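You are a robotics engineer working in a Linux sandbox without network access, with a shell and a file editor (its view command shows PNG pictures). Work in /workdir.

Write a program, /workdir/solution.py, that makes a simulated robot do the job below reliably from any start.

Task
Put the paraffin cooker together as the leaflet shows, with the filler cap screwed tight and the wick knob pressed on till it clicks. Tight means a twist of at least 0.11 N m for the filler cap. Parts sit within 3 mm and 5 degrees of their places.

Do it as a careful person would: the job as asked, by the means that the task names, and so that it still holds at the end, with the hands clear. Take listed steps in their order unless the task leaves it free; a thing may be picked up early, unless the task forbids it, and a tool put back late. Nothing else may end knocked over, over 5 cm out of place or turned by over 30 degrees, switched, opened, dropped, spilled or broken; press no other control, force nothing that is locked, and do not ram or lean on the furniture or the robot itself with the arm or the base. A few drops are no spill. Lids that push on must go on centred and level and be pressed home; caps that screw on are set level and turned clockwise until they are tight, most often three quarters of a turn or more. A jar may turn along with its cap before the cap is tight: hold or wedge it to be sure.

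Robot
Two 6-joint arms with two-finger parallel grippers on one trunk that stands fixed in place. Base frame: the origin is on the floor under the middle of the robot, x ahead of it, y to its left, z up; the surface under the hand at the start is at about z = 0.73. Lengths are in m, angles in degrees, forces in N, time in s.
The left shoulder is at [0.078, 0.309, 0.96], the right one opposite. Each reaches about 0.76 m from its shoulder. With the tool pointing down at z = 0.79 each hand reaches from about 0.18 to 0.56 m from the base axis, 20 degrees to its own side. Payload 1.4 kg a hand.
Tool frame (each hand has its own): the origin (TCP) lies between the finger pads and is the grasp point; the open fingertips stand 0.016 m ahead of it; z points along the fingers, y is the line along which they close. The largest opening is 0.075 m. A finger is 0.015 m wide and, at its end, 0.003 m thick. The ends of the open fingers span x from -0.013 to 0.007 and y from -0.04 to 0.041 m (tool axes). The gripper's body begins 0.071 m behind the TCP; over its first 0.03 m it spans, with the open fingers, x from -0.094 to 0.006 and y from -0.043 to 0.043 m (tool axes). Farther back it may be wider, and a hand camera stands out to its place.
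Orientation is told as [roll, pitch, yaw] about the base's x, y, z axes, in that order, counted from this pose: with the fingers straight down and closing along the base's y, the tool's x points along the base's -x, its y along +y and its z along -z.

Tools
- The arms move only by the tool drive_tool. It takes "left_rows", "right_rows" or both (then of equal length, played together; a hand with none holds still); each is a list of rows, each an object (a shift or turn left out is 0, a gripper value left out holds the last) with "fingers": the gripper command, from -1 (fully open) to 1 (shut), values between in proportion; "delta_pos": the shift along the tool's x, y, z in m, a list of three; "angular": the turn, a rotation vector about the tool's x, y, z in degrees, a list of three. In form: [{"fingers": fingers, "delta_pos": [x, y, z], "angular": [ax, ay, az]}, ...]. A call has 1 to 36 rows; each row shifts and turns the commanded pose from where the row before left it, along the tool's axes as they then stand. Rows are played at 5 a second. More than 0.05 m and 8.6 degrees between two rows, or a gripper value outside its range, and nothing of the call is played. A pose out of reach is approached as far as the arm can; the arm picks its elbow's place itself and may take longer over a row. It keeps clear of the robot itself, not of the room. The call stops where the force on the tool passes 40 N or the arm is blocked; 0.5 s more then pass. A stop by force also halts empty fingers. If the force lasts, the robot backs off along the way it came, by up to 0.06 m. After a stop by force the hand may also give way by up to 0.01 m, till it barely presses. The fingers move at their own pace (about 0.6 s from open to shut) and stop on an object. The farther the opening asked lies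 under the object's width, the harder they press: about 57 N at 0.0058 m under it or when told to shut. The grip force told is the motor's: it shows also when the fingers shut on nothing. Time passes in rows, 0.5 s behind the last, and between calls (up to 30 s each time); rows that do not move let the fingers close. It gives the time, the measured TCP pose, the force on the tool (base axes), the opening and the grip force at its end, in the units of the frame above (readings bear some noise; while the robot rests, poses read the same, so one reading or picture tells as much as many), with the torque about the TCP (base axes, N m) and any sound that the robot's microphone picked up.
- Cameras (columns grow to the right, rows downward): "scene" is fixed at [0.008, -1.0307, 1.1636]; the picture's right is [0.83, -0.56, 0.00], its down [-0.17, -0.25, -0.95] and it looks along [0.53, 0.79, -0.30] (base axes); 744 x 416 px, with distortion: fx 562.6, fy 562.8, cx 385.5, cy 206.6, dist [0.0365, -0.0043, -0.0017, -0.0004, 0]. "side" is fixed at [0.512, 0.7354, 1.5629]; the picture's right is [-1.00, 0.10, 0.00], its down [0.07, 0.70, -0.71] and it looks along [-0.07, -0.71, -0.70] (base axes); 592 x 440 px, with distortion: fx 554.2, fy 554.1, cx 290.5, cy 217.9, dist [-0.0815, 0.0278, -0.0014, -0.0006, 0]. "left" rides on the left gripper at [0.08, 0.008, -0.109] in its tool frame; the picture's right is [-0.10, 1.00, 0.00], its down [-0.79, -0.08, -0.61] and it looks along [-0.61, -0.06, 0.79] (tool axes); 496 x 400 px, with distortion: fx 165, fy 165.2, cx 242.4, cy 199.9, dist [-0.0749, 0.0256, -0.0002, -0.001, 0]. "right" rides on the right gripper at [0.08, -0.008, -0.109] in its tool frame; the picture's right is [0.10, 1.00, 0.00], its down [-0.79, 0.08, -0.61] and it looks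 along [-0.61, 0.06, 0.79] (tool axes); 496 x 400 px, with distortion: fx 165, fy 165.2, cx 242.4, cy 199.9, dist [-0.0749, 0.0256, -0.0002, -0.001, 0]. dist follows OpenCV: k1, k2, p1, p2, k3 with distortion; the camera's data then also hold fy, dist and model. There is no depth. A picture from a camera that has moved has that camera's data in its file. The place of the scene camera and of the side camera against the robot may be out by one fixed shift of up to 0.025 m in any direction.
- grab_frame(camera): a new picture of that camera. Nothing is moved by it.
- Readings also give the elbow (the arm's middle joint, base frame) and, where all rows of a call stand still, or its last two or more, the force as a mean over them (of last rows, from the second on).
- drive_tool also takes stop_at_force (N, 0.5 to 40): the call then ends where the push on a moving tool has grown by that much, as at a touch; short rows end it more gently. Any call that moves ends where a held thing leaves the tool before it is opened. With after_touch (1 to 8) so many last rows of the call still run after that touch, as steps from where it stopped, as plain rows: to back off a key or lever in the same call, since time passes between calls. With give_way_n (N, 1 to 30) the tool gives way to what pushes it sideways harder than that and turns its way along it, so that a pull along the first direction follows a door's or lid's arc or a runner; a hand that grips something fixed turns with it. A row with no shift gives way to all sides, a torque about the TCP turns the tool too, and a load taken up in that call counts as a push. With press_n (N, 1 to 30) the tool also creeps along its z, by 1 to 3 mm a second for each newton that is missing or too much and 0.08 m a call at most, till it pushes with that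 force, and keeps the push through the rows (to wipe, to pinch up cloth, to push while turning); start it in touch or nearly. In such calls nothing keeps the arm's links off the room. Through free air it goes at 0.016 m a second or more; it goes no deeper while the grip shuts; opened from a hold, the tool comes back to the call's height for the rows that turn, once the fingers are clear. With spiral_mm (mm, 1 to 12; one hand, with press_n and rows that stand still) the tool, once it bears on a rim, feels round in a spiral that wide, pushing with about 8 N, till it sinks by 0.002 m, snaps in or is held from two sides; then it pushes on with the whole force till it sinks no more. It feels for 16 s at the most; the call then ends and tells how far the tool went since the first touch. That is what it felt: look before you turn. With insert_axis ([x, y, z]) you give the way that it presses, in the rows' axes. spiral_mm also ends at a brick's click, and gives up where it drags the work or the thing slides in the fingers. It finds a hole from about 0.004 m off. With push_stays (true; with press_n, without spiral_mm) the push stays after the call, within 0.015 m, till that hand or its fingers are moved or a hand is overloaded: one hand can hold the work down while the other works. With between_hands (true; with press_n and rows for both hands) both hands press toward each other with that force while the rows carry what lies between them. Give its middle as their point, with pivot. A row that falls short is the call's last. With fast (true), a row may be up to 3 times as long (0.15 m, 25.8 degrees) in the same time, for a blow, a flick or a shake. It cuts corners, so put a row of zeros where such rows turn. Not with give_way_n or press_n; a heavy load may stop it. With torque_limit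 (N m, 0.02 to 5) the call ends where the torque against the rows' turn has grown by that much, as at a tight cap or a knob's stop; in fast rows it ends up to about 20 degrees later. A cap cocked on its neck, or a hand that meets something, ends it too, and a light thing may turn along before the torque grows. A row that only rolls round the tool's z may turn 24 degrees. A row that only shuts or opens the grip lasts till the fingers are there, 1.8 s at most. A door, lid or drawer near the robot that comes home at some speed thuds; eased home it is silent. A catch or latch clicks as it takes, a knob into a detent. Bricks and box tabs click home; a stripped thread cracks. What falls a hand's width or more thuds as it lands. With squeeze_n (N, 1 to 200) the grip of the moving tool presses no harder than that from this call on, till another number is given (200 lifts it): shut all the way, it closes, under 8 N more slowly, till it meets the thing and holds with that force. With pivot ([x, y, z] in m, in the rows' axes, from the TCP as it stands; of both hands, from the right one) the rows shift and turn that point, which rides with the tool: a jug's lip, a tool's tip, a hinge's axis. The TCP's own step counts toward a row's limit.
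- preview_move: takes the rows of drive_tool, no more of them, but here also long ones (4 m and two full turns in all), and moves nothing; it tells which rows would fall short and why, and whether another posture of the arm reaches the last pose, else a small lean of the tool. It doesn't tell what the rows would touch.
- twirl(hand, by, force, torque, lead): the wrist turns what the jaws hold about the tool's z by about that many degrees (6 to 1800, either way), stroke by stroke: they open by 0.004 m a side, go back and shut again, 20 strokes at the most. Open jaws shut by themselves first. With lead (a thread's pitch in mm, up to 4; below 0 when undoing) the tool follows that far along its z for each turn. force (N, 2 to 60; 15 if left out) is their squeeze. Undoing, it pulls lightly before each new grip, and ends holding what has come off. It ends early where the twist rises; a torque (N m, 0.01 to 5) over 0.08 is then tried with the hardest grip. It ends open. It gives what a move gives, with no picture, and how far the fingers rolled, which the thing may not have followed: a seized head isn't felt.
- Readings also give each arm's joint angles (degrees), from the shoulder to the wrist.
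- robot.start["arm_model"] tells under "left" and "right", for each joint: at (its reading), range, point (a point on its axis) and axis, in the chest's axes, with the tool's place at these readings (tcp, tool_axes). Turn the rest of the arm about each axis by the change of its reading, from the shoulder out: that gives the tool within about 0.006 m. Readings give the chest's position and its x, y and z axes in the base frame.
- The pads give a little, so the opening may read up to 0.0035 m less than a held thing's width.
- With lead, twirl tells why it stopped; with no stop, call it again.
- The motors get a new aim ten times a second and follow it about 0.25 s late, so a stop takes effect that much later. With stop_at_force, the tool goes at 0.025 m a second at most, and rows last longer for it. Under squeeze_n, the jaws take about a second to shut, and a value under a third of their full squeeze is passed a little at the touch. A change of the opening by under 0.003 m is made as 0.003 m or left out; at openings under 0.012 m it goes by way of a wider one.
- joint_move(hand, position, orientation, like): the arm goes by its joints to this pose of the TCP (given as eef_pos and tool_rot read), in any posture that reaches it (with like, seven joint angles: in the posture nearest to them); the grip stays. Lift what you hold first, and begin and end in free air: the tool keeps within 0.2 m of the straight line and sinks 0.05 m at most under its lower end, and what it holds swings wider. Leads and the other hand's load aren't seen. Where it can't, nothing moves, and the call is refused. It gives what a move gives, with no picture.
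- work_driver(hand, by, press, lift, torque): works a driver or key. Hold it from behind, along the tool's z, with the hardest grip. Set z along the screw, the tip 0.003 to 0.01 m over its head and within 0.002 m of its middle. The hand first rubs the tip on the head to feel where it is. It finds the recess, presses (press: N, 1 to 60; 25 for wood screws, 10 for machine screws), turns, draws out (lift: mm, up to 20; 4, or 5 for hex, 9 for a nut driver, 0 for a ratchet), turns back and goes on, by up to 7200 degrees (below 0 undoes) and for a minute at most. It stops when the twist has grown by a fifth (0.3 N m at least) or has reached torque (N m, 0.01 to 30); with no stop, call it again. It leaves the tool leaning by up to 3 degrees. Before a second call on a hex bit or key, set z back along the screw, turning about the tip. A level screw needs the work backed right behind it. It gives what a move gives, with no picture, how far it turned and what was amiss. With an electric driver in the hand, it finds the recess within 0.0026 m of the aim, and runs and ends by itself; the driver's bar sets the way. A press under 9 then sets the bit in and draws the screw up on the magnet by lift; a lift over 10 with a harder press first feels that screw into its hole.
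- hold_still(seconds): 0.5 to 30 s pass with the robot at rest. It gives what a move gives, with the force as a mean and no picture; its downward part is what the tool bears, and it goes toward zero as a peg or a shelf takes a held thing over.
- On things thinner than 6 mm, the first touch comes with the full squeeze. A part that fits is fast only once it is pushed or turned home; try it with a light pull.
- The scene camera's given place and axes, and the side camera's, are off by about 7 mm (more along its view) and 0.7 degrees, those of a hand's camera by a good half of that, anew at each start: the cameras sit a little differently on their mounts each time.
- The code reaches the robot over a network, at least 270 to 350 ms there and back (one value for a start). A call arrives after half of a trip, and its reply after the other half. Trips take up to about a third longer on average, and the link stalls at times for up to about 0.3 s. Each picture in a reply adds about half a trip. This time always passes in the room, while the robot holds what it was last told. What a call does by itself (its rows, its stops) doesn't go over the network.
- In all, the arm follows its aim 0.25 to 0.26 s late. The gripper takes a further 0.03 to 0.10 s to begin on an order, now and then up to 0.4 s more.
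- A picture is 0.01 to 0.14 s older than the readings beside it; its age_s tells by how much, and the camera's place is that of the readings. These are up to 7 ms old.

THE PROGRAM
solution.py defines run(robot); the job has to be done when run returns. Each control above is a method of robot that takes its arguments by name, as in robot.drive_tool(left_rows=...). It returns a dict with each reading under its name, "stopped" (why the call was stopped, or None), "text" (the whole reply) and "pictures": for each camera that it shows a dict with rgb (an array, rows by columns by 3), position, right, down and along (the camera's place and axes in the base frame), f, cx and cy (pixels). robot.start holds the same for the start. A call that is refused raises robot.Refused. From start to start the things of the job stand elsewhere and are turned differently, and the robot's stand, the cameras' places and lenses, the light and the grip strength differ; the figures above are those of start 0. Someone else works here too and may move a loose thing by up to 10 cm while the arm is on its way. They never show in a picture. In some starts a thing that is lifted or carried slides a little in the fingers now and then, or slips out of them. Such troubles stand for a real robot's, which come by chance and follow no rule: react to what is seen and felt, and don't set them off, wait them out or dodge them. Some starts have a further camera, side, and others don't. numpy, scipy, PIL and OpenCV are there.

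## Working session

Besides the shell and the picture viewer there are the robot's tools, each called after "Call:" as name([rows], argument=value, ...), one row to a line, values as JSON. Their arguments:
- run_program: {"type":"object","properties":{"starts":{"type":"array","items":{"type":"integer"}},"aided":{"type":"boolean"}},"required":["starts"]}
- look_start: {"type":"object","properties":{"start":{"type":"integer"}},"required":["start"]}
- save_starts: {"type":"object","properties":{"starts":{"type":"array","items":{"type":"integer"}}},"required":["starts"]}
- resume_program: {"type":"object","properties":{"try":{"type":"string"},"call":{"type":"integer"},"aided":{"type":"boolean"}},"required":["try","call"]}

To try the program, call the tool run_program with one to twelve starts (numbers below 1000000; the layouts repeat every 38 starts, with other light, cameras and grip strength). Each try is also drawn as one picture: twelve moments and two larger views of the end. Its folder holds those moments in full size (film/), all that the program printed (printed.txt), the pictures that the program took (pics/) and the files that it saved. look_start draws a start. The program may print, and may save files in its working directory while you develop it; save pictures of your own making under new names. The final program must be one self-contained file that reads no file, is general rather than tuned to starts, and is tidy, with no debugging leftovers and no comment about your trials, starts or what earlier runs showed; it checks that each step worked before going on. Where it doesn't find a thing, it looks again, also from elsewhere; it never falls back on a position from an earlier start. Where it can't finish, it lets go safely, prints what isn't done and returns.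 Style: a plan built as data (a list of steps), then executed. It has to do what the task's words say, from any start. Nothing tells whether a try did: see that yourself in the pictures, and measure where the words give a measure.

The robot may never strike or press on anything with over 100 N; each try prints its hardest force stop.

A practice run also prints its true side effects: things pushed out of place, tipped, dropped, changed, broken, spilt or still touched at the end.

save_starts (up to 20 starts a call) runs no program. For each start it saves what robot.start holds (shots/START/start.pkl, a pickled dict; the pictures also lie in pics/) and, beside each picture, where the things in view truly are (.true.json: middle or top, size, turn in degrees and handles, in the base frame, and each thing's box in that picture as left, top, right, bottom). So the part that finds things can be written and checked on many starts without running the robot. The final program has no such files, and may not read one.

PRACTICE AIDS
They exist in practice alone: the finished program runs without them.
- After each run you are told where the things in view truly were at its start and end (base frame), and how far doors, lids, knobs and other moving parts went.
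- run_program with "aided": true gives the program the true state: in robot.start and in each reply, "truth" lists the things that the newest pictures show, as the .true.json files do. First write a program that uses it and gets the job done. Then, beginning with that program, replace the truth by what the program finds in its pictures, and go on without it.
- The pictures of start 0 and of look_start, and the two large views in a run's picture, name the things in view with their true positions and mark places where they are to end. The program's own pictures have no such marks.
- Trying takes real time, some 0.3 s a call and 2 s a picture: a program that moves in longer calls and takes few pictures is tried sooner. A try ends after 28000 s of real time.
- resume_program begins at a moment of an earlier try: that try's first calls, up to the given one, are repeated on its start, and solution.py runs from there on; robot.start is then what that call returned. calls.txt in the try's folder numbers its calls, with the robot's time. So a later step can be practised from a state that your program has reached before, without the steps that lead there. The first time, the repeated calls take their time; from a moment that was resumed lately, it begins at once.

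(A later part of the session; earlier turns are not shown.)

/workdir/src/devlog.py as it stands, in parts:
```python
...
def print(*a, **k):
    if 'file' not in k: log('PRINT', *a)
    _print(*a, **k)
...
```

```bash
cd /workdir && cat src/work.py
```

```text
# --------------------------------------------------------------------------- handling parts

LEANS = np.array([0, 10, 20, 28, 35, 42, 48, 54, 62, 70]) * DEG
BACK_LEANS = np.array([-10, -20, -28]) * DEG
TIPPING_LEANS = np.arange(-84, 87, 5) * DEG
ROLLS = np.outer([15, 30, 60, 90], [-1, 1]).ravel() * DEG
YAWS = np.arange(24) * 15 * DEG
HOVER, SHORT_OF, BESIDE = 0.012, 0.006, 0.009
NEAR_EDGE = 0.28
# Where a part is tried round its seat: mm along and across the hand's heading. Pressed on a rim,
# a part slides away from the wrist, so it is rather aimed short.
PROBES = [(-1, 0), (-2.5, 0), (0.3, 0), (-1, -1), (-1, 1), (-4, 0), (1.5, 0), (-2.5, -1.5), (-2.5, 1.5)]


class Seat:
    """A place for a part on the thing `base`, or on the table; in mm.

    The part's foot clears everything at `over`, meets the seat's rim at `mouth` and ends at `floor`.
    It may have any of the headings `turns`. A seat `guides` the part to its middle, or leaves it play.
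    """

    def __init__(self, base, at, over=0, mouth=0, floor=0, turns=YAWS, guides=True):
        self.base, self.at, self.turns = base, np.array([*at, 0]) * MM, turns
        self.guides = guides and base is not None
        self.over, self.mouth, self.floor = over * MM, mouth * MM, floor * MM
        self.rise = self.over + HOVER - self.floor

    def frame(self, height):
        return (on_table(0, 0) if self.base is None else self.base.world) @ frame(self.at + height * UP)

    def height(self, hand):
        """How high the foot of the part in a hand is."""
        return apply(inverse(self.frame(0)), hand.foot[:3, 3])[2]

    def offset(self, hand):
        """How far the foot of the part in a hand is off the middle."""
        return (hand.foot[:3, 3] - self.frame(0)[:3, 3]) * [1, 1, 0]

    def has(self, hand):
        """Whether the part in a hand is deep enough to be let go."""
        return self.height(hand) < max(self.floor + 0.0035, self.mouth - 0.01)


class Way:
    """Which hand takes an upright part, and how. It is let go in the frame `landing` and stays in `rest`."""

    landing = rest = np.eye(4)

    def __init__(self, hand, grip, lean, yaw, cost=0.0):
        self.hand, self.grip, self.lean, self.yaw, self.cost = hand, grip, lean, yaw, cost

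    def tool(self, part):
        return self.grip.tool(part.place, self.yaw + (heading(part.world) if part.kind.keyed else 0), self.lean)

    def clearing(self, kind, T):
        """The shift that takes the open fingers off a part that has the frame T."""
        return (kind.height - self.grip.tip + HOVER) * UP


class Tipping(Way):
    """How a hand takes a fallen part that has the frame T, to set it down with the frame `landing`.

    `taking` is the tool's frame for that; the hold is made shallower where the fingertips would meet the table.
    """

    def __init__(self, hand, grip, lean, T, taking, landing, rest):
        super().__init__(hand, grip, lean, 0)
        self.landing, self.rest, self.held = landing, rest, inverse(taking) @ T
        for part in (T, on_table(0, 0) @ landing):
            tool = part @ inverse(self.held)
            low = apply(tool, FINGERTIP)[:, 2].min() - abs(tool[2, 1]) * (grip.opening / 2 + 0.003)
            self.held = inverse(shifted(tool, max(TABLE + 0.0025 - low, 0) * UP)) @ part

    def tool(self, part):
        return part.world @ inverse(self.held)

    def clearing(self, kind, T):
        if self.grip.offset.any():
            return T[:3, 2] * np.sign(self.grip.tip - kind.middle[2]) * 0.035
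        tips = apply(T @ inverse(self.held), FINGERTIP)
        return (apply(T, kind.balls[:, :3])[:, 2].max() - tips[:, 2].min() + HOVER) * UP


def fingertips_on(point, yaw, lean):
    """The tool's frame that sets the shut fingers' lowest edge on a point."""
    R = attitude(yaw, lean)
    corners = FINGERTIP @ R.T
    over = corners[:, 2] - corners[:, 2].min()
    lowest = np.average(corners - over[:, None] * UP, 0, np.exp(-over / 0.003))
    return frame(point - lowest, R)


def footprint(part):
    """The point of the table under a part's middle, how far the part reaches from there, and at what height."""
    kind = part.kind
    if np.sin(tilt_of(part.world)) > 0.5:
        return np.r_[apply(part.world, kind.middle)[:2], TABLE], max(kind.radius, kind.height / 2), 1.3 * kind.radius
    return np.r_[part.place[:2], TABLE], kind.radius, 2 * kind.bulk[0, 5]


def raking(part, toward, ahead, R, held):
    """The tool's frame, with axes R, that puts the end of a held leg at the back of a part and on by `ahead`."""
    (middle, radius, height), axis = footprint(part), R @ held[:3, 2]
    touch = middle + (ahead - radius - LEG.radius) * toward + height * UP
    return frame(touch - axis * (height - 0.006) / axis[2] - R @ held[:3, 3], R)


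class Handling(Scene):
    """Taking parts and setting them down."""

    def __init__(self, robot, parts):
        super().__init__(robot, parts)
        self.setbacks = collections.Counter()

    # ----- choosing

    def ways(self, part, seat, start=None):
        """The ways of taking a part, from `start` if that is given, to a seat; the easiest first."""
        kind, found = part.kind, []
        for hand in self.hands:
            room = self.room(hand, part, parked=True)
            for grip in kind.grips:
                yaws, load = YAWS[::6] if grip.square else YAWS, hand.bare(grip.opening)
                for lean in LEANS if seat.base else (*BACK_LEANS, *LEANS):
                    def strains(T, rise):
                        turn = heading(T) if kind.keyed else 0
                        return np.array([hand.strain(room, rising(grip.tool(T[:3, 3], turn + yaw, lean), rise), load)
                                         for yaw in yaws])

                    total = strains(part.world if start is None else start, kind.height - grip.tip + HOVER)
                    if np.isfinite(total).any():
                        setting = strains(seat.frame(seat.floor), seat.rise)
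                        total += np.resize(setting.reshape(-1, len(yaws) // 4 if kind.keyed else 1).min(0), len(yaws))
                        setback = (0, 1.5, np.inf)[self.setbacks[part, hand, lean]]
                        cost = total.min() + 1.5 * (lean - 0.15) ** 2 + setback
                        found.append(Way(hand, grip, lean, yaws[total.argmin()], cost))
        return sorted((way for way in found if np.isfinite(way.cost)), key=lambda way: way.cost)

    def free_seats(self, part, near, lying=False):
        """Where a part can stand for a while; open places near a point come first."""
        holes = [Seat(self.rack, at, *IN_RACK) for at in RACK_HOLES if part.kind is LEG and not lying]
        holes.sort(key=lambda hole: np.linalg.norm(hole.frame(0)[:3, 3] - near))
        room, places = Room(self.placed(part)), []
        for x, y in np.mgrid[WORKTOP[0]:WORKTOP[1]:0.03, WORKTOP[2]:WORKTOP[3]:0.03].reshape(2, -1).T:
            gap = self.room_round(room, part, (x, y, TABLE)) if (self.table @ (x, y, 1)).max() < 0 else 0
            if gap > 0.025:
                places.append((np.hypot(x - near[0], y - near[1]) - 1.5 * min(gap, 0.08), x, y))
        return ([hole for hole in holes if not self.is_taken(hole, part)]
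                + [Seat(None, (x / MM, y / MM)) for _, x, y in sorted(places)])

    def is_taken(self, seat, but=None):
        return any(leg is not but and leg.parent is seat.base and np.linalg.norm((leg.pose[:3, 3] - seat.at)[:2]) < 0.01
                   for leg in self.legs)

    @staticmethod
    def room_round(room, part, foot):
        """How far a part standing here keeps from everything else."""
        outline = np.array(ring(part.kind.radius, 0.012, 0, 16) + ring(0.6 * part.kind.radius, 0.012, 0))
        return room.clearance(outline + np.r_[foot, 0], table=False)

    # ----- taking

    def take(self, part, way):
        hand, grip = way.hand, way.grip
        self.setbacks[part, hand, way.lean] += 1
        self.park(self.other(hand))
        hand.jaws(grip.opening)
        self.go(hand, shifted(way.tool(part), way.clearing(part.kind, part.world)))
        self.look(hand, part)
        hand.glide(shifted(way.tool(part), way.clearing(part.kind, part.world)))
        if not hand.lower(way.tool(part)):
            raise Trouble(f'the fingers met something on the way down to the {part.name}')
        self.look(hand, part)
        hand.glide(way.tool(part))
        hand.jaws(0.0)
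        if not grip.holds(hand.opening):
            hand.jaws(grip.opening)
            self.tracker.loosen(part, NUDGED)
            if sum(self.setbacks.values()) > 1:
                self.doubt(part)
            raise Trouble(f'the fingers missed the {part.name}')
        perched = not part.lies and part.place[2] > TABLE + 0.004
        part.perches = [part.place] if perched else []
        self.tracker.reparent(part, hand)
        hand.held, hand.way, part.fell = part, way, part.lies
        self.setbacks.clear()
        self.doubted.clear()
        self.centre_in_hand(hand, spread_of(0.4, 0.3, 0.7, 0.7))
        hand.glide(shifted(hand.tool, (HOVER + 0.025 * perched) * UP), step=0.005)

    def centre_in_hand(self, hand, spread):
        """The held part may have shifted, but the fingers keep it in their middle."""
        part = hand.held
        back = inverse(part.pose)
        pinch, across = apply(back, PINCH), back[:3, 1]
        self.tracker.loosen(part, spread, pinch)
        self.tracker.loosen_along(part, across * 0.002)
        axis = pinch[2] * UP
        row = np.zeros(len(self.tracker.cov))
        row[part.slots] = np.r_[across, np.cross(axis, across)]
        self.tracker.constrain(row, -apply(part.pose, axis)[1] - hand.way.grip.offset[1], 0.0005)

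    # ----- setting down

    def aim_at(self, hand, seat):
        """A function that gives the tool's frame for each height of the held part over a seat."""
        def aim(turn):
            return lambda height: turned(seat.frame(height), turn) @ hand.way.landing @ inverse(hand.held.pose)

        room, load = self.room(hand, parked=True), hand.bare(hand.way.grip.release)
        aims = [aim(turn) for turn in seat.turns[::6 if hand.held.kind.keyed and seat.base else 1]]
        strains = [hand.strain(room, rising(aim(seat.floor), seat.rise), load, 0) for aim in aims]
        if not np.isfinite(min(strains)):
            raise NoWay(f'the {hand.name} hand cannot bring the {hand.held.name} there')
        return aims[np.argmin(strains)]

    def set_down(self, hand, seat):
        part, base, aim = hand.held, [seat.base] if seat.base else [], self.aim_at(hand, seat)
        part.perches += [seat.frame(height)[:3, 3] for height in (seat.floor, seat.mouth) if base]
        self.park(self.other(hand))
        self.go(hand, aim(seat.over + HOVER))
        self.tracker.loosen(part, spread_of(0.3, 0.3, 0.4, 0.2))
        self.look(hand, *base, part)
        if part.kind is TOP and base:
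            self.hover(hand, seat)
            self.find_sockets(hand)
        aim = self.hover(hand, seat)
        hand.heard = ''
        for off in PROBES if seat.guides else PROBES[:1] * 3:
            hand.lower(aim(seat.mouth + 0.005))
            self.look(hand, *base)
            if self.feed(hand, seat, aim, rot_z(heading(hand.tool)) @ np.r_[off, 0] * MM):
                return self.let_go(hand, seat)
            if base:
                self.caught_on_rim(hand, seat)
            # Lifting from the command unbends the wrist, which would wedge the part in its seat.
            rise = max(seat.mouth + 0.016 - seat.height(hand), 0.004) + hand.lag[2]
            hand.glide(shifted(hand.actual(hand.command), rise * UP), step=0.005)
            self.look(hand, *base, part)
        hand.glide(aim(seat.over + HOVER), step=0.005)
        raise Trouble(f'the {part.name} does not go into its place')

    def hover(self, hand, seat):
        """Holds the part level over its seat; gives the aim for it."""
        aim = self.aim_at(hand, seat)
        if span(hand.tool, aim(seat.over + HOVER))[1] > 10 * DEG:
            self.go(hand, aim(seat.over + HOVER))
        hand.glide(aim(seat.over + HOVER))
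        return aim

    @staticmethod
    def feed(hand, seat, aim, off):
        """Lowers the part, taking out what the joints' friction adds sideways; tells whether it went into its seat."""
        trim = off
        stops = seat.mouth + np.r_[4, 3, 2, 1] * MM if seat.guides else seat.floor + np.r_[15, 9, 5, 4, 3] * MM
        for height in stops if seat.base else ():
            hand.slide(hand.reading_for(shifted(aim(height), trim)), 0.002)
            trim = trim + np.clip(0.7 * (off - seat.offset(hand)), -0.0008, 0.0008)
        if not seat.guides:
            hand.touch_down(shifted(aim(seat.floor + (0.001 if seat.base else -0.005)), trim))
            return seat.has(hand)
        give = min(0.0035 / hand.tool[2, 2] ** 2, 0.007)
        unhindered = hand.touch_down(shifted(aim(seat.mouth - 0.0035 - give), trim), give)
        if np.linalg.norm(seat.offset(hand)) > BESIDE:
            return False
        if unhindered:
            trim = trim + np.clip(seat.offset(hand) - off, -0.003, 0.003)
            hand.touch_down(shifted(aim(seat.floor - 0.005), trim), 0.007)
        return seat.has(hand)

    def caught_on_rim(self, hand, seat):
        """A part that meets its seat's rim too soon is lower, and so farther from the camera, than was thought."""
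        part, gap = hand.held, seat.mouth - seat.height(hand)
        self.centre_in_hand(hand, spread_of(0.5, 0.5, 1, 0.5))
        self.tracker.loosen_along(part, unit(apply(inverse(part.pose), hand.eye[:3, 3])) * 0.003)
        if -0.005 < gap < -0.001:
            height = (self.tracker.sensitivity(part) - self.tracker.sensitivity(seat.base))[2]
            self.tracker.constrain(height, gap, 0.0005)
        self.tracker.loosen(seat.base, spread_of(0.5, 0, 0, 0.3))

    def let_go(self, hand, seat):
        part, way, foot = hand.held, hand.way, hand.foot
        clearing = way.clearing(part.kind, part.world) + 0.003 * UP
        if seat.base is not None:
            self.tracker.loosen(seat.base, spread_of(0.7, 0, 0, 0.5))
        hand.slide(hand.reading)
        hand.jaws(way.grip.release)
        hand.held = None
        if seat.base is None:
            self.tracker.put(part, None, on_table(*foot[:2, 3], heading(foot)) @ way.rest, ON_TABLE)
        else:
            pose = frame(seat.at + seat.floor * UP, rot_z(heading(inverse(seat.base.world) @ foot)))
            self.tracker.put(part, seat.base, pose, spread_of(0.5, 0.7, 0.5, 1))
        hand.glide(shifted(hand.tool, clearing), step=0.006)

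    def find_sockets(self, hand):
        """The other hand looks under the held top to see how its sockets stand."""
        part, other = hand.held, self.other(hand)
        other.jaws(WIDEST)
        room, views = self.room(other), []
        for far, bearing, aside, lean in itertools.product((0.21, 0.25, 0.3), YAWS, (-0.6, 0, 0.6), (62, 72)):
            R = attitude(bearing + aside, lean * DEG)
            T = frame(part.place - far * rot_z(bearing)[:, 0] + 0.008 * UP - R @ other.eye[:3, 3], R)
            cost = other.strain(room, [T], other.load, 8) + 8 * far + 0.5 * abs(aside) + span(other.tool, T)[0]
            views += [(cost, T)] if np.isfinite(cost) else []
        looks = 0
        for _, T in sorted(views, key=lambda view: view[0]):
            try:
                self.go(other, T)
            except NoWay:
                continue
            shot, looks = self.look(other, self.tank), looks + 1
            if self.find_heading(part, TOP_SOCKETS, [shot], 90) > 0.2:
                part.kind = TOP_ASIDE
                good = self.follow(shot, part).good
                part.kind = TOP
                if good:
                    return self.park(other)
            if looks == 4:
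                break
        raise Trouble("the top's sockets are not to be seen")

    # ----- fallen parts

    def tippings(self, part, T, rest, rolls=(0,)):
        """The ways of taking a fallen part with the frame T so as to leave it tilted by `rest`; the easiest first.

        The fingers close across its axis: on a level line, or on one rolled about the axis.
        """
        kind, falls, tilt, found = part.kind, part.kind.falls, tilt_of(T), []
        tipped = rest < tilt - 30 * DEG
        bearings = YAWS[::2] if np.sin(tilt) < 0.2 else [np.arctan2(T[1, 2], T[0, 2])]
        frames = [frame(T[:3, 3], rot_z(bearing) @ rot_y(tilt)) for bearing in bearings]
        if falls.reversible:
            frames.append(kind.reversed(frames[0]))
        rooms = {hand: self.room(hand, part, parked=True, extra=[(T, kind)]) for hand in self.hands}
        for grip, sense, lean, spare, roll in itertools.product(
                falls.grips, (1, -1), TIPPING_LEANS, {0, falls.spare * tipped * (rest < 2)}, rolls):
            last_lean = lean + sense * (tilt - rest - spare)
            if max(abs(lean) * np.cos(roll), abs(last_lean) * tipped * (0.7 if kind is LEG else 1)) > 57 * DEG:
                continue
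            R = rot_y(-tilt) @ attitude(np.pi * (sense < 0), lean)
            hold = frame(grip.tip * UP + R @ (grip.offset - PINCH), R)
            for lying, (hand, room) in itertools.product(frames, rooms.items()):
                rolled = turned(lying, roll)
                landing = kind.resting(rest + spare) @ inverse(rolled if tipped else lying) @ T
                way = Tipping(hand, grip, lean, T, rolled @ hold, landing, kind.resting(rest))
                tool = T @ inverse(way.held)
                if not roll or span(tool, rolled @ hold)[0] < 0.007:
                    poses = tool, shifted(tool, way.clearing(kind, T))
                    way.cost = (hand.strain(room, poses, hand.bare(grip.opening), 1)
                                + (lean - 0.1) ** 2 + (last_lean - 0.1) ** 2 + 0.4 * bool(spare) + abs(roll)
                                + 0.2 * falls.grips.index(grip) + 1.5 * self.setbacks[part, hand, lean])
                    found.append(way)
        return sorted((way for way in found if np.isfinite(way.cost)), key=lambda way: way.cost)

    def tipping_seats(self, part, rest, goal):
        """Where a fallen part may be left tilted by `rest`."""
        seats = self.free_seats(part, part.place * [0, 0.8, 1] + [0.45, 0, 0], rest > 0)
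        if part.kind is LEG and not rest:
            return [seat for seat in seats if seat.base is self.rack] + [goal]
        return seats[:60:3]

    def landings(self, part, way, seats):
        """The strain, seat and heading for each place at which a part that is held this way can be left."""
        hand, setting = way.hand, way.landing @ inverse(way.held)
        room, bare = self.room(hand, part, parked=True), hand.bare(way.grip.release)
        laden = hand.laden(way.grip.release, part.kind, way.held)
        for seat, turn in itertools.product(seats, YAWS[::2]):
            poses = rising(turned(seat.frame(seat.floor), turn) @ setting, seat.rise)
            strain = hand.strain(room, poses, bare if seat.base else laden, 3)
            if np.isfinite(strain):
                yield strain, seat, turn

    def tipping_plan(self, part, rest, rolls, goal):
        """A way to take a fallen part and a seat to leave it on, tilted by `rest`, from where it can go on; or None."""
        seats, plans = self.tipping_seats(part, rest, goal), []
        for way in self.tippings(part, part.world, rest, rolls)[:40]:
            plans += [(way.cost + strain + (seat is not goal), way, seat, turn)
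                      for strain, seat, turn in self.landings(part, way, seats)]
            if len({plan[1] for plan in plans}) == 4:
                break
        onward = {less: self.tipping_seats(part, less, goal)[:5] for less in part.kind.falls.lesser(rest)}
        tried = set()
        for _, way, seat, turn in sorted(plans, key=lambda plan: plan[0]):
            if not rest:
                return way, seat
            if (seat, turn) not in tried and len(tried) < 120:
                tried.add((seat, turn))
                T = turned(seat.frame(0), turn) @ way.rest
                if any(any(self.landings(part, after, onward[less])) for less in onward
                       for after in self.tippings(part, T, less)[:8] if after.cost < 5):
                    return way, Seat(None, seat.at[:2] / MM, turns=[turn])
        return None

    def righting_move(self, part, goal):
        """A way and a seat that turn a fallen part toward upright, or else lay it where there is room for that."""
        tilt = min(part.kind.falls.tilts, key=lambda tilt: abs(tilt - tilt_of(part.world)))
        plans = []
        for rolls, rest in itertools.product(([0], ROLLS), (*part.kind.falls.lesser(tilt), tilt)):
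            plans += filter(None, [self.tipping_plan(part, rest, rolls, goal)])
            if plans and plans[-1][0].cost < 5:
                break
        return min(plans, key=lambda plan: plan[0].cost, default=None)

    # ----- going by stages

    def fetch(self, part, seat):
        """Takes a part so that it can be brought to its seat; if need be it is first freed, stood up or moved."""
        for _ in range(7):
            move = self.righting_move(part, seat) if part.lies else self.upright_move(part, seat)
            if move is None:
                self.dislodge(part, seat)
            else:
                way, stage = move
                self.take(part, way)
                if stage is seat:
                    return
                self.set_down(way.hand, stage)
            if part.fell and part.parent is None and not self.inspect(part):
                raise Moved(f'the {part.name} did not stay where it was left')
        raise Trouble(f'no hand can bring the {part.name} to its place')

    def upright_move(self, part, seat):
        """A way to take a part to its seat, or else to a place from which that can be done; or None."""
        for way in self.ways(part, seat)[:1]:
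            return way, seat
        middle = (part.place + seat.frame(0)[:3, 3]) / 2
        for stage in self.free_seats(part, middle * [0.8, 1, 1])[:12]:
            first = self.ways(part, stage)
            if first and self.ways(part, seat, stage.frame(stage.floor)):
                return first[0], stage
        return None

    def dislodge(self, part, seat):
        """Moves a part that no hand can take where it is."""
        means = [(self.rake_plan, self.rake), (self.shove_plan, self.shove)]
        for planner, move in means[::-1] if part.lies else means:
            plan = planner(part, seat)
            if plan is not None:
                return move(part, *plan)
        self.doubt(part)
        raise Trouble(f'the {part.name} is out of reach')

    def shifts(self, part, seat, bearings):
        """Straight, free moves that bring a part to where a hand could take it; the best first."""
        things, T, found = Room(self.placed(part)), part.world, []
        balls = np.c_[apply(T, part.kind.balls[:, :3]), part.kind.balls[:, 3]]
        least = min(things.clearance(balls, table=False) - 0.002, 0.008)
        for bearing in bearings:
            for far in np.arange(0.02, 0.17, 0.02):
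                shift = far * rot_z(bearing)[:, 0]
                goal = shifted(T, shift)
                if goal[0, 3] < NEAR_EDGE or things.clearance(balls + np.r_[shift, 0], table=False) < least:
                    break
                ways = self.tippings(part, goal, tilt_of(T)) if part.lies else self.ways(part, seat, goal)
                if ways:
                    found.append((ways[0].cost + 20 * far, shift))
                    if ways[0].cost < (2.5 if part.lies else 4.5):
                        break
        return [shift for _, shift in sorted(found, key=lambda entry: entry[0])]

    def shove_plan(self, part, seat):
        """A shift for a part, a hand to push it and the tool's frame for that, just short of the part; or None.

        A lying part is pushed along its axis if that can be done, since it would roll on otherwise.
        """
        for turns in (YAWS[::12], YAWS[::2]) if part.lies else (YAWS[::2],):
            shifts = self.shifts(part, seat, heading(part.world) + turns)
            for aside, shift in itertools.product((0, 0.007, -0.007), shifts):
                cost, hand, start = min(self.pushes(part, shift, aside), key=lambda push: push[0])
                if np.isfinite(cost):
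                    return shift, hand, start
        return None

    def pushes(self, part, shift, aside):
        """The cost, hand and first tool frame for each way to push a part, `aside` of its middle."""
        itself = Room([(part.world, part.kind)])
        point = footprint(part)[0] + aside * np.cross(UP, unit(shift)) + 0.005 * UP
        for hand in self.hands:
            room, load = self.room(hand, part, parked=True), hand.bare(0)
            for yaw, lean in itertools.product(np.arctan2(shift[1], shift[0]) + YAWS[::3], LEANS[::2]):
                for back in np.arange(0.01, 0.1, 0.003):
                    start = shifted(fingertips_on(point, yaw, lean), -back * unit(shift))
                    if itself.clearance(np.c_[apply(start, load[:, :3]), load[:, 3]], table=False) > SHORT_OF:
                        break
                poses = [shifted(start, by) for by in ((part.crest + HOVER) * UP, 0, shift / 2, 1.2 * shift)]
                yield hand.strain(room, poses, load, 1) + 200 * back + lean, hand, start

    def shove(self, part, shift, hand, start):
        """Pushes a part over the table with shut fingers."""
        start, height = inverse(part.world) @ start, (part.crest + HOVER) * UP
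        self.park(self.other(hand))
        hand.jaws(0.0)
        self.go(hand, shifted(part.world @ start, height))
        self.look(hand)
        if not hand.lower(part.world @ start):
            raise Trouble(f'the fingers met something beside the {part.name}')
        hand.slide(hand.reading_for(shifted(part.world @ start, shift + SHORT_OF * unit(shift))), 0.004)
        self.tracker.put(part, None, shifted(part.world, shift), ON_TABLE)
        part.fell = True
        hand.glide(shifted(part.world @ start, height), step=0.006)

    def rake_plan(self, part, seat):
        """A goal for the part, a leg with its hole, the way to take that and the attitude for raking; or None."""
        holes = {leg: Seat(self.rack, leg.pose[:2, 3] / MM, *IN_RACK) for leg in self.legs if leg.parent is self.rack}
        takes = [(leg, way) for leg in holes for way in self.ways(leg, holes[leg]) if way.lean > 25 * DEG]
        for shift in self.shifts(part, seat, np.arange(105, 256, 15) * DEG)[:10]:
            goal, plans = part.place + shift, []
            for leg, way in takes:
                hand, held = way.hand, inverse(way.grip.tool(np.zeros(3), 0, way.lean))
                room, load = self.room(hand, part, leg, parked=True), hand.laden(way.grip.width, LEG, held)
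                outward = np.arctan2(*(part.place - hand.base)[1::-1])
                for aside, slant in itertools.product(np.arange(-40, 41, 10) * DEG, np.array([10, 20, 30]) * DEG):
                    R = attitude(outward + aside, way.lean + slant)
                    poses = [raking(part, unit(shift), ahead, R, held)
                             for ahead in np.linspace(-0.012, np.linalg.norm(shift), 4)]
                    cost = hand.strain(room, [*poses, *rising(poses[0], part.crest + HOVER)], load, 3)
                    if np.isfinite(cost) and hand.sees(poses[0], part.place):
                        plans.append((cost + way.cost + 2 * slant, goal, leg, holes[leg], way, R))
            if plans:
                return min(plans, key=lambda plan: plan[0])[1:]
        return None

    def rake(self, part, goal, leg, hole, way, R):
        """Draws a part within reach, stroke by stroke, with a leg that then goes back into the rack."""
        hand, height = way.hand, (part.crest + HOVER) * UP

        def behind(gap):
            return raking(part, unit((goal - part.place) * [1, 1, 0]), -gap, R, leg.pose)

        self.take(leg, way)
        self.go(hand, shifted(behind(0.012), height))
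        self.look(hand, leg)
        if not hand.lower(behind(0.012)):
            raise Trouble(f'the leg met something on the way down to the {part.name}')
        for _ in range(8):
            self.look(hand, part, leg)
            left = (goal - part.place) * [1, 1, 0]
            stroke = min(np.linalg.norm(left), 0.03)
            if stroke < 0.012:
                break
            hand.glide(behind(0.005), step=0.005)
            hand.slide(hand.reading_for(behind(-stroke)), 0.004)
            hand.slide(hand.reading_for(behind(0.005 - stroke)), 0.004)
            self.tracker.put(part, None, shifted(part.world, stroke * unit(left)), ON_TABLE)
        hand.glide(shifted(hand.tool, height), step=0.006)
        self.set_down(hand, hole)
```

```bash
cd /workdir && cat show.py | head -50; ./sec.sh 025_start1030 234 275 190 | head -40; sed -n 1,200p src/parts.py
```

```text
"""show.py run thing width n1 n2 ... : zoomed overlays of logged shots ('-' as thing: whole picture)"""
import sys,pickle,glob
exec(''.join(open(f'/workdir/src/{f}.py').read() for f in 'geom shape view hand parts arm track motion'.split()))
np.set_printoptions(precision=1,suppress=True,linewidth=200)
_d=open('/workdir/dev.py').read();exec(_d[_d.index('def virtual'):_d.index('def truth')])
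KN={'tank':TANK,'leg rack':RACK,'filler strainer':STRAINER,'wick knob':KNOB,'filler cap':CAP,'wick carrier':CARRIER,'inner flame tube':INNER_TUBE,'outer flame tube':OUTER_TUBE,'burner jacket':JACKET,'flame spreader':SPREADER,'cooker top':TOP,'pot stand':POT_STAND,**{f'leg {i}':LEG for i in range(1,5)}}
def load(run):
    S={e['n']:e for e in pickle.load(open(f'/workdir/runs/{run}/shots.pkl','rb'))}
    for e in S.values():
        if 'png' in e: e['rgb']=cv2.imdecode(e['png'],1)
    return S
def picture(e):
    T=e['told'];return Picture(dict(rgb=e['rgb'],f=e['focal'][0],fy=e['focal'][1],cx=e['centre'][0],cy=e['centre'][1],dist=e['dist'],position=T[:3,3],right=T[:3,0],down=T[:3,1],along=T[:3,2]))
def pts(e,sp=.004):
    out=[]
    for n,W in e['things'].items():
        if n not in KN: continue
        E=edge_points(KN[n].solids,(inverse(W)@e['cam'])[:3,3],sp);P=apply(W,E[:,:3]);k=np.ones(len(P),bool)
        for m,V in e['things'].items():
            if m!=n and m in KN and len(P): k&=~hidden(KN[m].solids,apply(inverse(V),apply(W,E[:,:3]+4e-4*E[:,6:9])),(inverse(V)@e['cam'])[:3,3])
        out.append((P[k&(apply(inverse(e['cam']),P)[:,2]>.02)],(0,255,255)))
    return out
def zoom(e,name,W,N=420,dots=True):
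    p=picture(e)
    if name=='-':
        im=cv2.resize(e['rgb'][...,::-1],None,fx=1.5,fy=1.5,interpolation=cv2.INTER_CUBIC)
        for P,c in pts(e,.008) if dots else ():
            for a in (p.project(apply(inverse(e['cam']),P))+.5)*1.5-.5:
                if np.abs(a).max()<1e4: cv2.circle(im,tuple((a*16).astype(int).tolist()),10,c,-1,cv2.LINE_AA,4)
        im=im[::-1,::-1].copy()
    else:
        n=[k for k in e['things'] if name in k]
        at=apply(e['things'][n[0]],KN[n[0]].middle) if n else np.array([t['centre'] for t in e['truth'] if name in t['name']][0])
        im=virtual(p,e['cam'],at,W,N,pts(e) if dots else (),.8)
    cv2.putText(im,f"{e['n']} {e['hand']}",(3,14),0,.5,(255,255,0),1);return im
if __name__=='__main__':
    ims=[]
    for spec in sys.argv[2:]:
        run,name,W,ns=spec.split(':');S=load(run)
        for n in ns.split(','): ims.append(zoom(S[int(n.rstrip('n'))],name,float(W)/1000,dots=not n.endswith('n')))
    grid(ims,int(sys.argv[1]))
[234] taken [9.3 -0.1 64.5] lag [-0.2 0.7 -0.3] F [0.1 -0.9 -1.8] Mz -0.03 open 34.9 
[234] set_down tank [0. 0. 0.]
[236] look 236 right tank:308/0.63/3.1 tank~:310/0.62/1.1 inner:124/0.41/0.7 inner~:137/0.41/3.1
[239] look 239 right tank:296/0.62/1.5 tank~:296/0.62/0.5 stand:230/0.71/2.1
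[245] touch [-0.8 0.4 87.4] tilt [-0. -0.] yaw 30 lag [0.7 -0.2 3.8] F [1.9 0.5 8.8] Mz -0.01 open 34.9
[245] rim [-0.9 0.6 87.4] tilt [-0. -0.] yaw 30 lag [0.7 -0.2 3.8] F [1.9 0.5 8.8] Mz -0.01 open 34.9
[247] look 247 right tank:297/0.63/0.4 tank~:296/0.63/0.3 inner:128/0.41/3.5 inner~:132/0.41/2.4
[249] look 249 right tank:318/0.62/2.0 tank~:317/0.62/0.6 stand:200/0.71/0.8
[254] touch [-3. -0.5 90.5] tilt [0.1 -0. ] yaw 30 lag [-1.7 -0.3 4.2] F [0.4 -0.3 10.3] Mz -0.01 open 34.9
[254] rim [-1.5 0.1 88.1] tilt [0.1 -0. ] yaw 30 lag [-1.7 -0.3 4.2] F [0.4 -0.3 10.3] Mz -0.01 open 34.9
[256] look 256 right tank:306/0.63/1.1 tank~:306/0.63/0.7 inner:124/0.37/1.4 inner~:138/0.38/2.3 stand:211/0.72/1.5
[258] look 258 right tank:316/0.62/1.3 tank~:316/0.62/0.4 stand:206/0.72/0.8
[264] touch [0.1 0.8 88.5] tilt [-0.2 -0. ] yaw 30 lag [-0.7 -0.9 4.9] F [0.1 0.1 12. ] Mz -0.01 open 34.9
[264] rim [0.2 0.4 88.5] tilt [-0.2 -0. ] yaw 30 lag [-0.7 -0.9 4.9] F [0.1 0.1 12. ] Mz -0.01 open 34.9
[266] look 266 right tank:305/0.62/1.4 tank~:305/0.62/0.7 inner:132/0.37/4.6 inner~:141/0.37/2.2 stand:210/0.71/1.4
[268] look 268 right tank:321/0.62/0.8 tank~:321/0.62/0.7 stand:188/0.71/1.3
[273] touch [-1.4 -1.6 90.6] tilt [0.3 -0.1] yaw 30 lag [-2.1 -0.5 4.3] F [-0.6 0. 13.2] Mz -0.01 open 34.9
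[273] rim [0.2 -0.8 88.1] tilt [0.3 -0.1] yaw 30 lag [-2.1 -0.5 4.3] F [-0.6 0. 13.2] Mz -0.01 open 34.9
[275] look 275 right tank:317/0.62/2.7 tank~:316/0.62/0.7 inner:127/0.37/1.3 inner~:158/0.34/3.9 stand:192/0.72/2.3
# --------------------------------------------------------------------------- the parts

class Grip:
    """A way to hold a part; lengths in mm.

    The fingers, `width` apart, reach down to `tip` over the part's foot. They pinch at `ahead` and
    `aside` of its axis, seen along the hand's heading, and stand off by `gap` while they are open.
    """

    def __init__(self, width, tip, gap=9, ahead=0, aside=0, square=False):
        self.width, self.tip = width * MM, tip * MM
        self.opening = min((width + 2 * gap) * MM, WIDEST)
        self.offset = np.array([ahead, aside, 0]) * MM
        self.square = square
        self.release = max(width + 8, 13) * MM

    def holds(self, opening):
        return max(self.width - 0.005, 0.001) < opening < self.width + 0.003

    def tool(self, foot, yaw, lean):
        """The tool's frame for this grip on an upright part."""
        R = attitude(yaw, lean)
        height = self.tip - ((FINGERTIP - PINCH) @ R[2]).min()
        return frame(foot + rot_z(yaw) @ self.offset + height * UP - R @ PINCH, R)


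class Falls:
    """How a part can lie: `tilts` of its axis in degrees, and `grips` whose `tip` is the pinch's place on the axis.

    Let go up to `spare` degrees short of a lesser tilt, it drops into that. A `reversible` part is the same end
    for end. The ends of others are told by `marks`, points (x, y, z, tint) on the surface, or by the radius `rim`
    of an edge that only the underside has.
    """

    def __init__(self, tilts=(), spare=0, grips=(), reversible=False, marks=(), rim=0):
        self.tilts, self.spare, self.grips = np.array([0, *tilts]) * DEG, spare * DEG, grips
        self.reversible, self.marks, self.rim = reversible, np.reshape(marks, (-1, 4)) * [MM, MM, MM, 1], rim * MM

    def lesser(self, tilt):
        return list(self.tilts[self.tilts < tilt - 30 * DEG])


class Kind:
    """What one sort of thing looks like, what room it takes and how it is held.

    `spots` are points (x, y, z, tint) of a telling colour. `bulk` lists upright rings (x, y, inner
    radius, outer radius, foot, top) and `slabs` boxes (least corner, greatest corner), all in mm.
    `keyed` things repeat only every quarter turn.
    """

    def __init__(self, radius, height, solids, spots=(), bulk=None, slabs=(), grips=(), falls=Falls(), keyed=False):
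        self.radius, self.height = radius * MM, height * MM
        self.solids, self.grips, self.falls, self.keyed = solids, grips, falls, keyed
        self.spots = np.reshape(spots, (-1, 4)) * [MM, MM, MM, 1]
        self.middle = UP * self.height / 2
        self.solid = not slabs
        self.size = np.hypot(self.radius, self.height / 2) * 1.05
        rings = [(0, 0, 0, radius, 0, height)] if bulk is None else bulk
        rows = [(x, y, (z0 + z1) / 2, (r1 - r0) / 2 if r0 else r1, 1e4, (z1 - z0) / 2, (r1 + r0) / 2 if r0 else 0)
                for x, y, r0, r1, z0, z1 in rings]
        rows += [(*np.add(low, high) / 2, *np.subtract(high, low) / 2, -1) for low, high in slabs]
        self.bulk = np.array(rows, float) * MM
        self.core = self.bulk[:, :3] + np.maximum(self.bulk[:, 6:], 0) * [1, 0, 0]
        hull = [(0, 0, 0, radius, 0, height)] if slabs else rings
        self.balls = MM * np.array([spot for x, y, _, r, z0, z1 in hull
                                    for z in np.linspace(z0, z1, 2 + int((z1 - z0) / 40))
                                    for spot in ring(r, z, 0, int(np.clip(r / 2.5, 8, 28)), (x, y))])

    def resting(self, tilt):
        """Its frame when it leans toward x by `tilt` on a level top, with its middle over the origin."""
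        if not tilt:
            return np.eye(4)
        r, z = self.solids[0].rz.T
        return frame((-self.middle[2] * np.sin(tilt), 0, (r * np.sin(tilt) - z * np.cos(tilt)).max()), rot_y(tilt))

    def attitudes(self, tilt):
        """Its frames at this tilt on the table, in all directions that look different."""
        turns = range(0, 180 if self.falls.reversible else 360, 15) if np.sin(tilt) > 0.2 else [0]
        return [on_table(0, 0, turn * DEG) @ self.resting(tilt) for turn in turns]

    def reversed(self, T):
        """The frame T with the ends changed over."""
        return T @ frame(self.height * UP, rot_x(np.pi))


def ring(radius, height, value, count=6, at=(0, 0)):
    return [(at[0] + radius * np.cos(a), at[1] + radius * np.sin(a), height, value)
            for a in np.arange(count) * 2 * np.pi / count]


def tube(inner, outer, height):
    return Lathe([(inner, 0), (outer, 0), (outer, height), (inner, height), (inner, 0)], '.Scc.')


def puck(radius, height):
    return Lathe([(0, 0.3), (radius, 0.3), (radius, height - 0.4), (0, height - 0.4)], '.Ss.')


def rod(at=(0, 0), foot=0):
    return Lathe(np.add([(0, 0), (4, 0), (6, 2), (6, 123), (4, 125), (0, 125)], (0, foot)), '.sS.s.', ANY, at)


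NECK, SPINDLE = (0, 76.9), (-76.9, 0)
SOCKETS = [(56.55 * x, 56.55 * y) for x in (1, -1) for y in (1, -1)]
IN_SOCKET = (80, 75, 49.5)
RACK_HOLES = [(x, 0) for x in (-67.5, -22.5, 22.5, 67.5)]
IN_RACK = (31, 28, 6)

GREEN_RING = Kind(99, 50, [], ring(80, 38, GREEN, 16))
TANK_BODY = Kind(99, 53, [Lathe([(0, 0), (88, 0), (95.8, 6), (99.2, 22), (97.3, 41.6), (92.7, 51.4), (50, 53),
                                 (50, 64.5)], '..ssss..', GREEN)], ring(88, 45, GREEN, 16),
                 bulk=[(0, 0, 60, 99, 0, 20)])
BARE_TANK = Kind(99, 86, [
    *TANK_BODY.solids,
    Lathe([(50, 64.5), (54.8, 64.5), (54.8, 74.8), (52, 74.8), (52, 68), (26.5, 68), (26.5, 73.5), (23.6, 73.5),
           (23.6, 52), (17.9, 52), (17.9, 72.2), (13.2, 72.2), (13.2, 82.7), (0, 82.7)], '..c....c..c.s.')])
TANK = Kind(99, 86, [
    *BARE_TANK.solids,
    Lathe([(12.4, 50), (12.4, 78.4), (9.4, 78.4), (9.4, 50)], '|cc.', ANY, NECK),
    Lathe([(6.6, 50), (6.6, 70.3), (2.2, 70.3), (2.2, 86), (0, 86)], '|c|s.', ANY, SPINDLE),
    *(Lathe([(9.6, 50), (9.6, 75), (6.3, 75), (6.3, 50)], '|cc.', ANY, at) for at in SOCKETS)],
    spots=ring(8, 66, BRASS, 6, NECK) + ring(3, 62, BRASS, 3, SPINDLE),
    bulk=[(0, 0, 0, 99, 0, 53), (0, 0, 0, 55, 0, 75), (0, 0, 0, 14, 0, 83), (*NECK, 0, 12.5, 0, 79),
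          (*SPINDLE, 0, 6.6, 0, 86), *((*at, 0, 9.6, 0, 75) for at in SOCKETS)], keyed=True)
STRAINER = Kind(12, 32, [Lathe([(0, 0.4), (8.4, 0.4), (8.4, 22), (11.7, 22), (11.7, 32), (7, 32), (7, 3), (0, 3)],
                               '.S.Scc..')], ring(9, 31, LIGHT),
                bulk=[(0, 0, 0, 8.5, 0, 22), (0, 0, 0, 12, 22, 32)], grips=[Grip(24, 22.5)],
                falls=Falls((81.5, 180), 10, [Grip(24, 27)]))
KNOB = Kind(15, 19, [puck(14.4, 19)], ring(9, 15, DARK), grips=[Grip(30, 4)],
            falls=Falls((90, 180), 24, [Grip(30, 9.5)], rim=2.8))
CAP = Kind(17, 23, [puck(16.7, 23)], ring(11, 19, RED), grips=[Grip(34, 5)],
           falls=Falls((90, 180), 24, [Grip(34, 11.5)], rim=12.8))
CARRIER = Kind(22.6, 38, [Lathe([(18.2, 0), (22.6, 0), (22.6, 23), (22.6, 38), (18.2, 38), (18.2, 0)], '.SCcc.')],
               ring(20.4, 37, LIGHT), grips=[Grip(45, 27)],
               falls=Falls((90, 180), 20, [Grip(45, 19)],
                           marks=ring(20.4, -0.5, BRASS, 12) + ring(23, 8, BRASS, 12)
                           + ring(23, 30, LIGHT, 12) + ring(20.4, 38.5, LIGHT, 12)))
INNER_TUBE = Kind(18, 85, [tube(14.6, 17.8, 85)], ring(12, 70, DARK), grips=[Grip(36, 50)],
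                  falls=Falls((90,), 8, [Grip(36, 44), Grip(36, 67)], reversible=True))
OUTER_TUBE = Kind(30, 84, [tube(26.8, 29.9, 84)], ring(24, 70, DARK), grips=[Grip(60, 52)],
                  falls=Falls((90,), 14, [Grip(60, 44), Grip(60, 67)], reversible=True))
JACKET = Kind(50, 94, [tube(47.2, 49.9, 94.2)], bulk=[(0, 0, 47, 50, 0, 94)],
              grips=[Grip(3, 72, gap=6, aside=y) for y in (-48.5, 48.5)],
              falls=Falls((90,), 20, [Grip(5.5, z, gap=9, ahead=x, aside=y) for z, x in ((86, 0), (78, 12), (93, 0))
                                      for y in (-48.5, 48.5)], reversible=True))
SPREADER = Kind(24, 27, [Lathe([(0, 0), (13, 0), (13, 10.4), (23.5, 10.4), (23.5, 12.4), (6.2, 12.4), (6.2, 26.5),
                                (0, 26.5)], '...ss|c.')], ring(16, 12, BRASS),
                bulk=[(0, 0, 0, 13, 0, 10), (0, 0, 0, 24, 10, 12.5), (0, 0, 0, 6, 0, 27)], grips=[Grip(12, 15)],
                falls=Falls((141, 180), 66, [Grip(47, 11.4)], rim=13))
LEG = Kind(6, 125, [rod()], grips=[Grip(12, 98)], falls=Falls((90,), 0, [Grip(12, 108)], reversible=True))
TOP = Kind(99, 28, [Lathe([(56.2, 12.7), (98.8, 11.2), (98.8, 28.2), (96, 28.2), (96, 14.6), (56.2, 14.6),
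                           (56.2, 12.7)], 'sSs..s.', GREEN)], ring(77, 15, GREEN, 12),
           bulk=[(0, 0, 55, 99, 0, 15), (0, 0, 95, 99, 0, 28)],
           grips=[Grip(44, 3, aside=y) for y in (-77, 77)], keyed=True)
TOP_SOCKETS = Kind(90, 12, [Lathe([(0, 0), (9.6, 0), (9.6, 11.6)], '.S.', DARK, at) for at in SOCKETS])
TOP_ASIDE = Kind(99, 28, [*TOP_SOCKETS.solids, Lathe([(0, 11.6), (98.5, 11.6), (98.5, 28.5), (0, 28.5)], '.Ss.', DARK)])
POT_STAND = Kind(92.5, 30.5, [Lathe([(83.8, 0), (92.5, 0), (92.5, 6.6), (83.8, 6.6), (83.8, 0)], 'ssss.', DARK),
                              *(box((32.4, -2.7, 0), (86.8, 2.7, 29.6), k * np.pi / 2, DARK) for k in range(4))],
                 ring(88.5, 4, DARK, 12), bulk=[(0, 0, 85, 92.5, 0, 8.5)],
                 slabs=[((33, -3, 0), (87, 3, 30.5)), ((-87, -3, 0), (-33, 3, 30.5)),
                        ((-3, 33, 0), (3, 87, 30.5)), ((-3, -87, 0), (3, -33, 30.5))],
                 grips=[Grip(6, 8, ahead=x, square=True) for x in (-50, 45)], keyed=True)
RACK_BLOCK = box((-89, -17, 0), (89, 17, 28))
RACK = Kind(92, 28, [RACK_BLOCK, *(Lathe([(7.5, 28), (6.4, 28), (6.4, 20)], '.c.', ANY, at) for at in RACK_HOLES)],
            bulk=[], slabs=[((-90, -18, 0), (90, 18, 29))], keyed=True)
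FULL_RACK = Kind(92, 131, [RACK_BLOCK, *(rod(at, IN_RACK[2]) for at in RACK_HOLES)], keyed=True)
PACK = Kind(80, 36, [box((-75, -27.5, 0), (75, 27.5, 36))],
            [(x, y, 34, BRASS) for x in (-60, 0, 60) for y in (-21, 21)],
            bulk=[], slabs=[((-77, -29, 0), (77, 29, 38))], keyed=True)
LEAFLET_SHEET = Block([(x + dx, y, z) for dx in (0, 2) for y in (-210, 210) for x, z in ((-74, 4), (74, 261))],
                      [(0, 1), (0, 2), (1, 3), (2, 3)], LIGHT)
LEAFLET = Kind(225, 262, [LEAFLET_SHEET],
               [(x, y, z, LIGHT) for x, z in ((-69, 13), (-30, 80), (69, 252)) for y in (-200, 200)], bulk=[],
               slabs=[((-76 + 19 * k, -212, 0), (110, 212, 37 + 33 * k)) for k in range(8)], keyed=True)
ROBOT_STAND = Kind(1, 1, [], bulk=[(60, y, 0, 68, 0, 270) for y in (-300, 300)],
                   slabs=[((-120, -480, 0), (163, 480, 152))])
```

```bash
cd /workdir && export OMP_NUM_THREADS=1 && python show.py 3 025_start1030:inner:130:236,236n,247,247n 025_start1030:-:1:247n 2>&1 | tail -3; python - <<'E'
import cv2
print(cv2.imread('/workdir/v/a.png').shape)
E
```

```text
(1200, 2232, 3)
```

```bash
cd /workdir && export OMP_NUM_THREADS=1 && python show.py 3 025_start1030:inner:150:230n,236,236n,247,247n,249n 2>&1 | tail -3
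```

```text
    for n in ns.split(','): ims.append(zoom(S[int(n.rstrip('n'))],name,float(W)/1000,dots=not n.endswith('n')))
                                            ~^^^^^^^^^^^^^^^^^^^^
KeyError: 230
```

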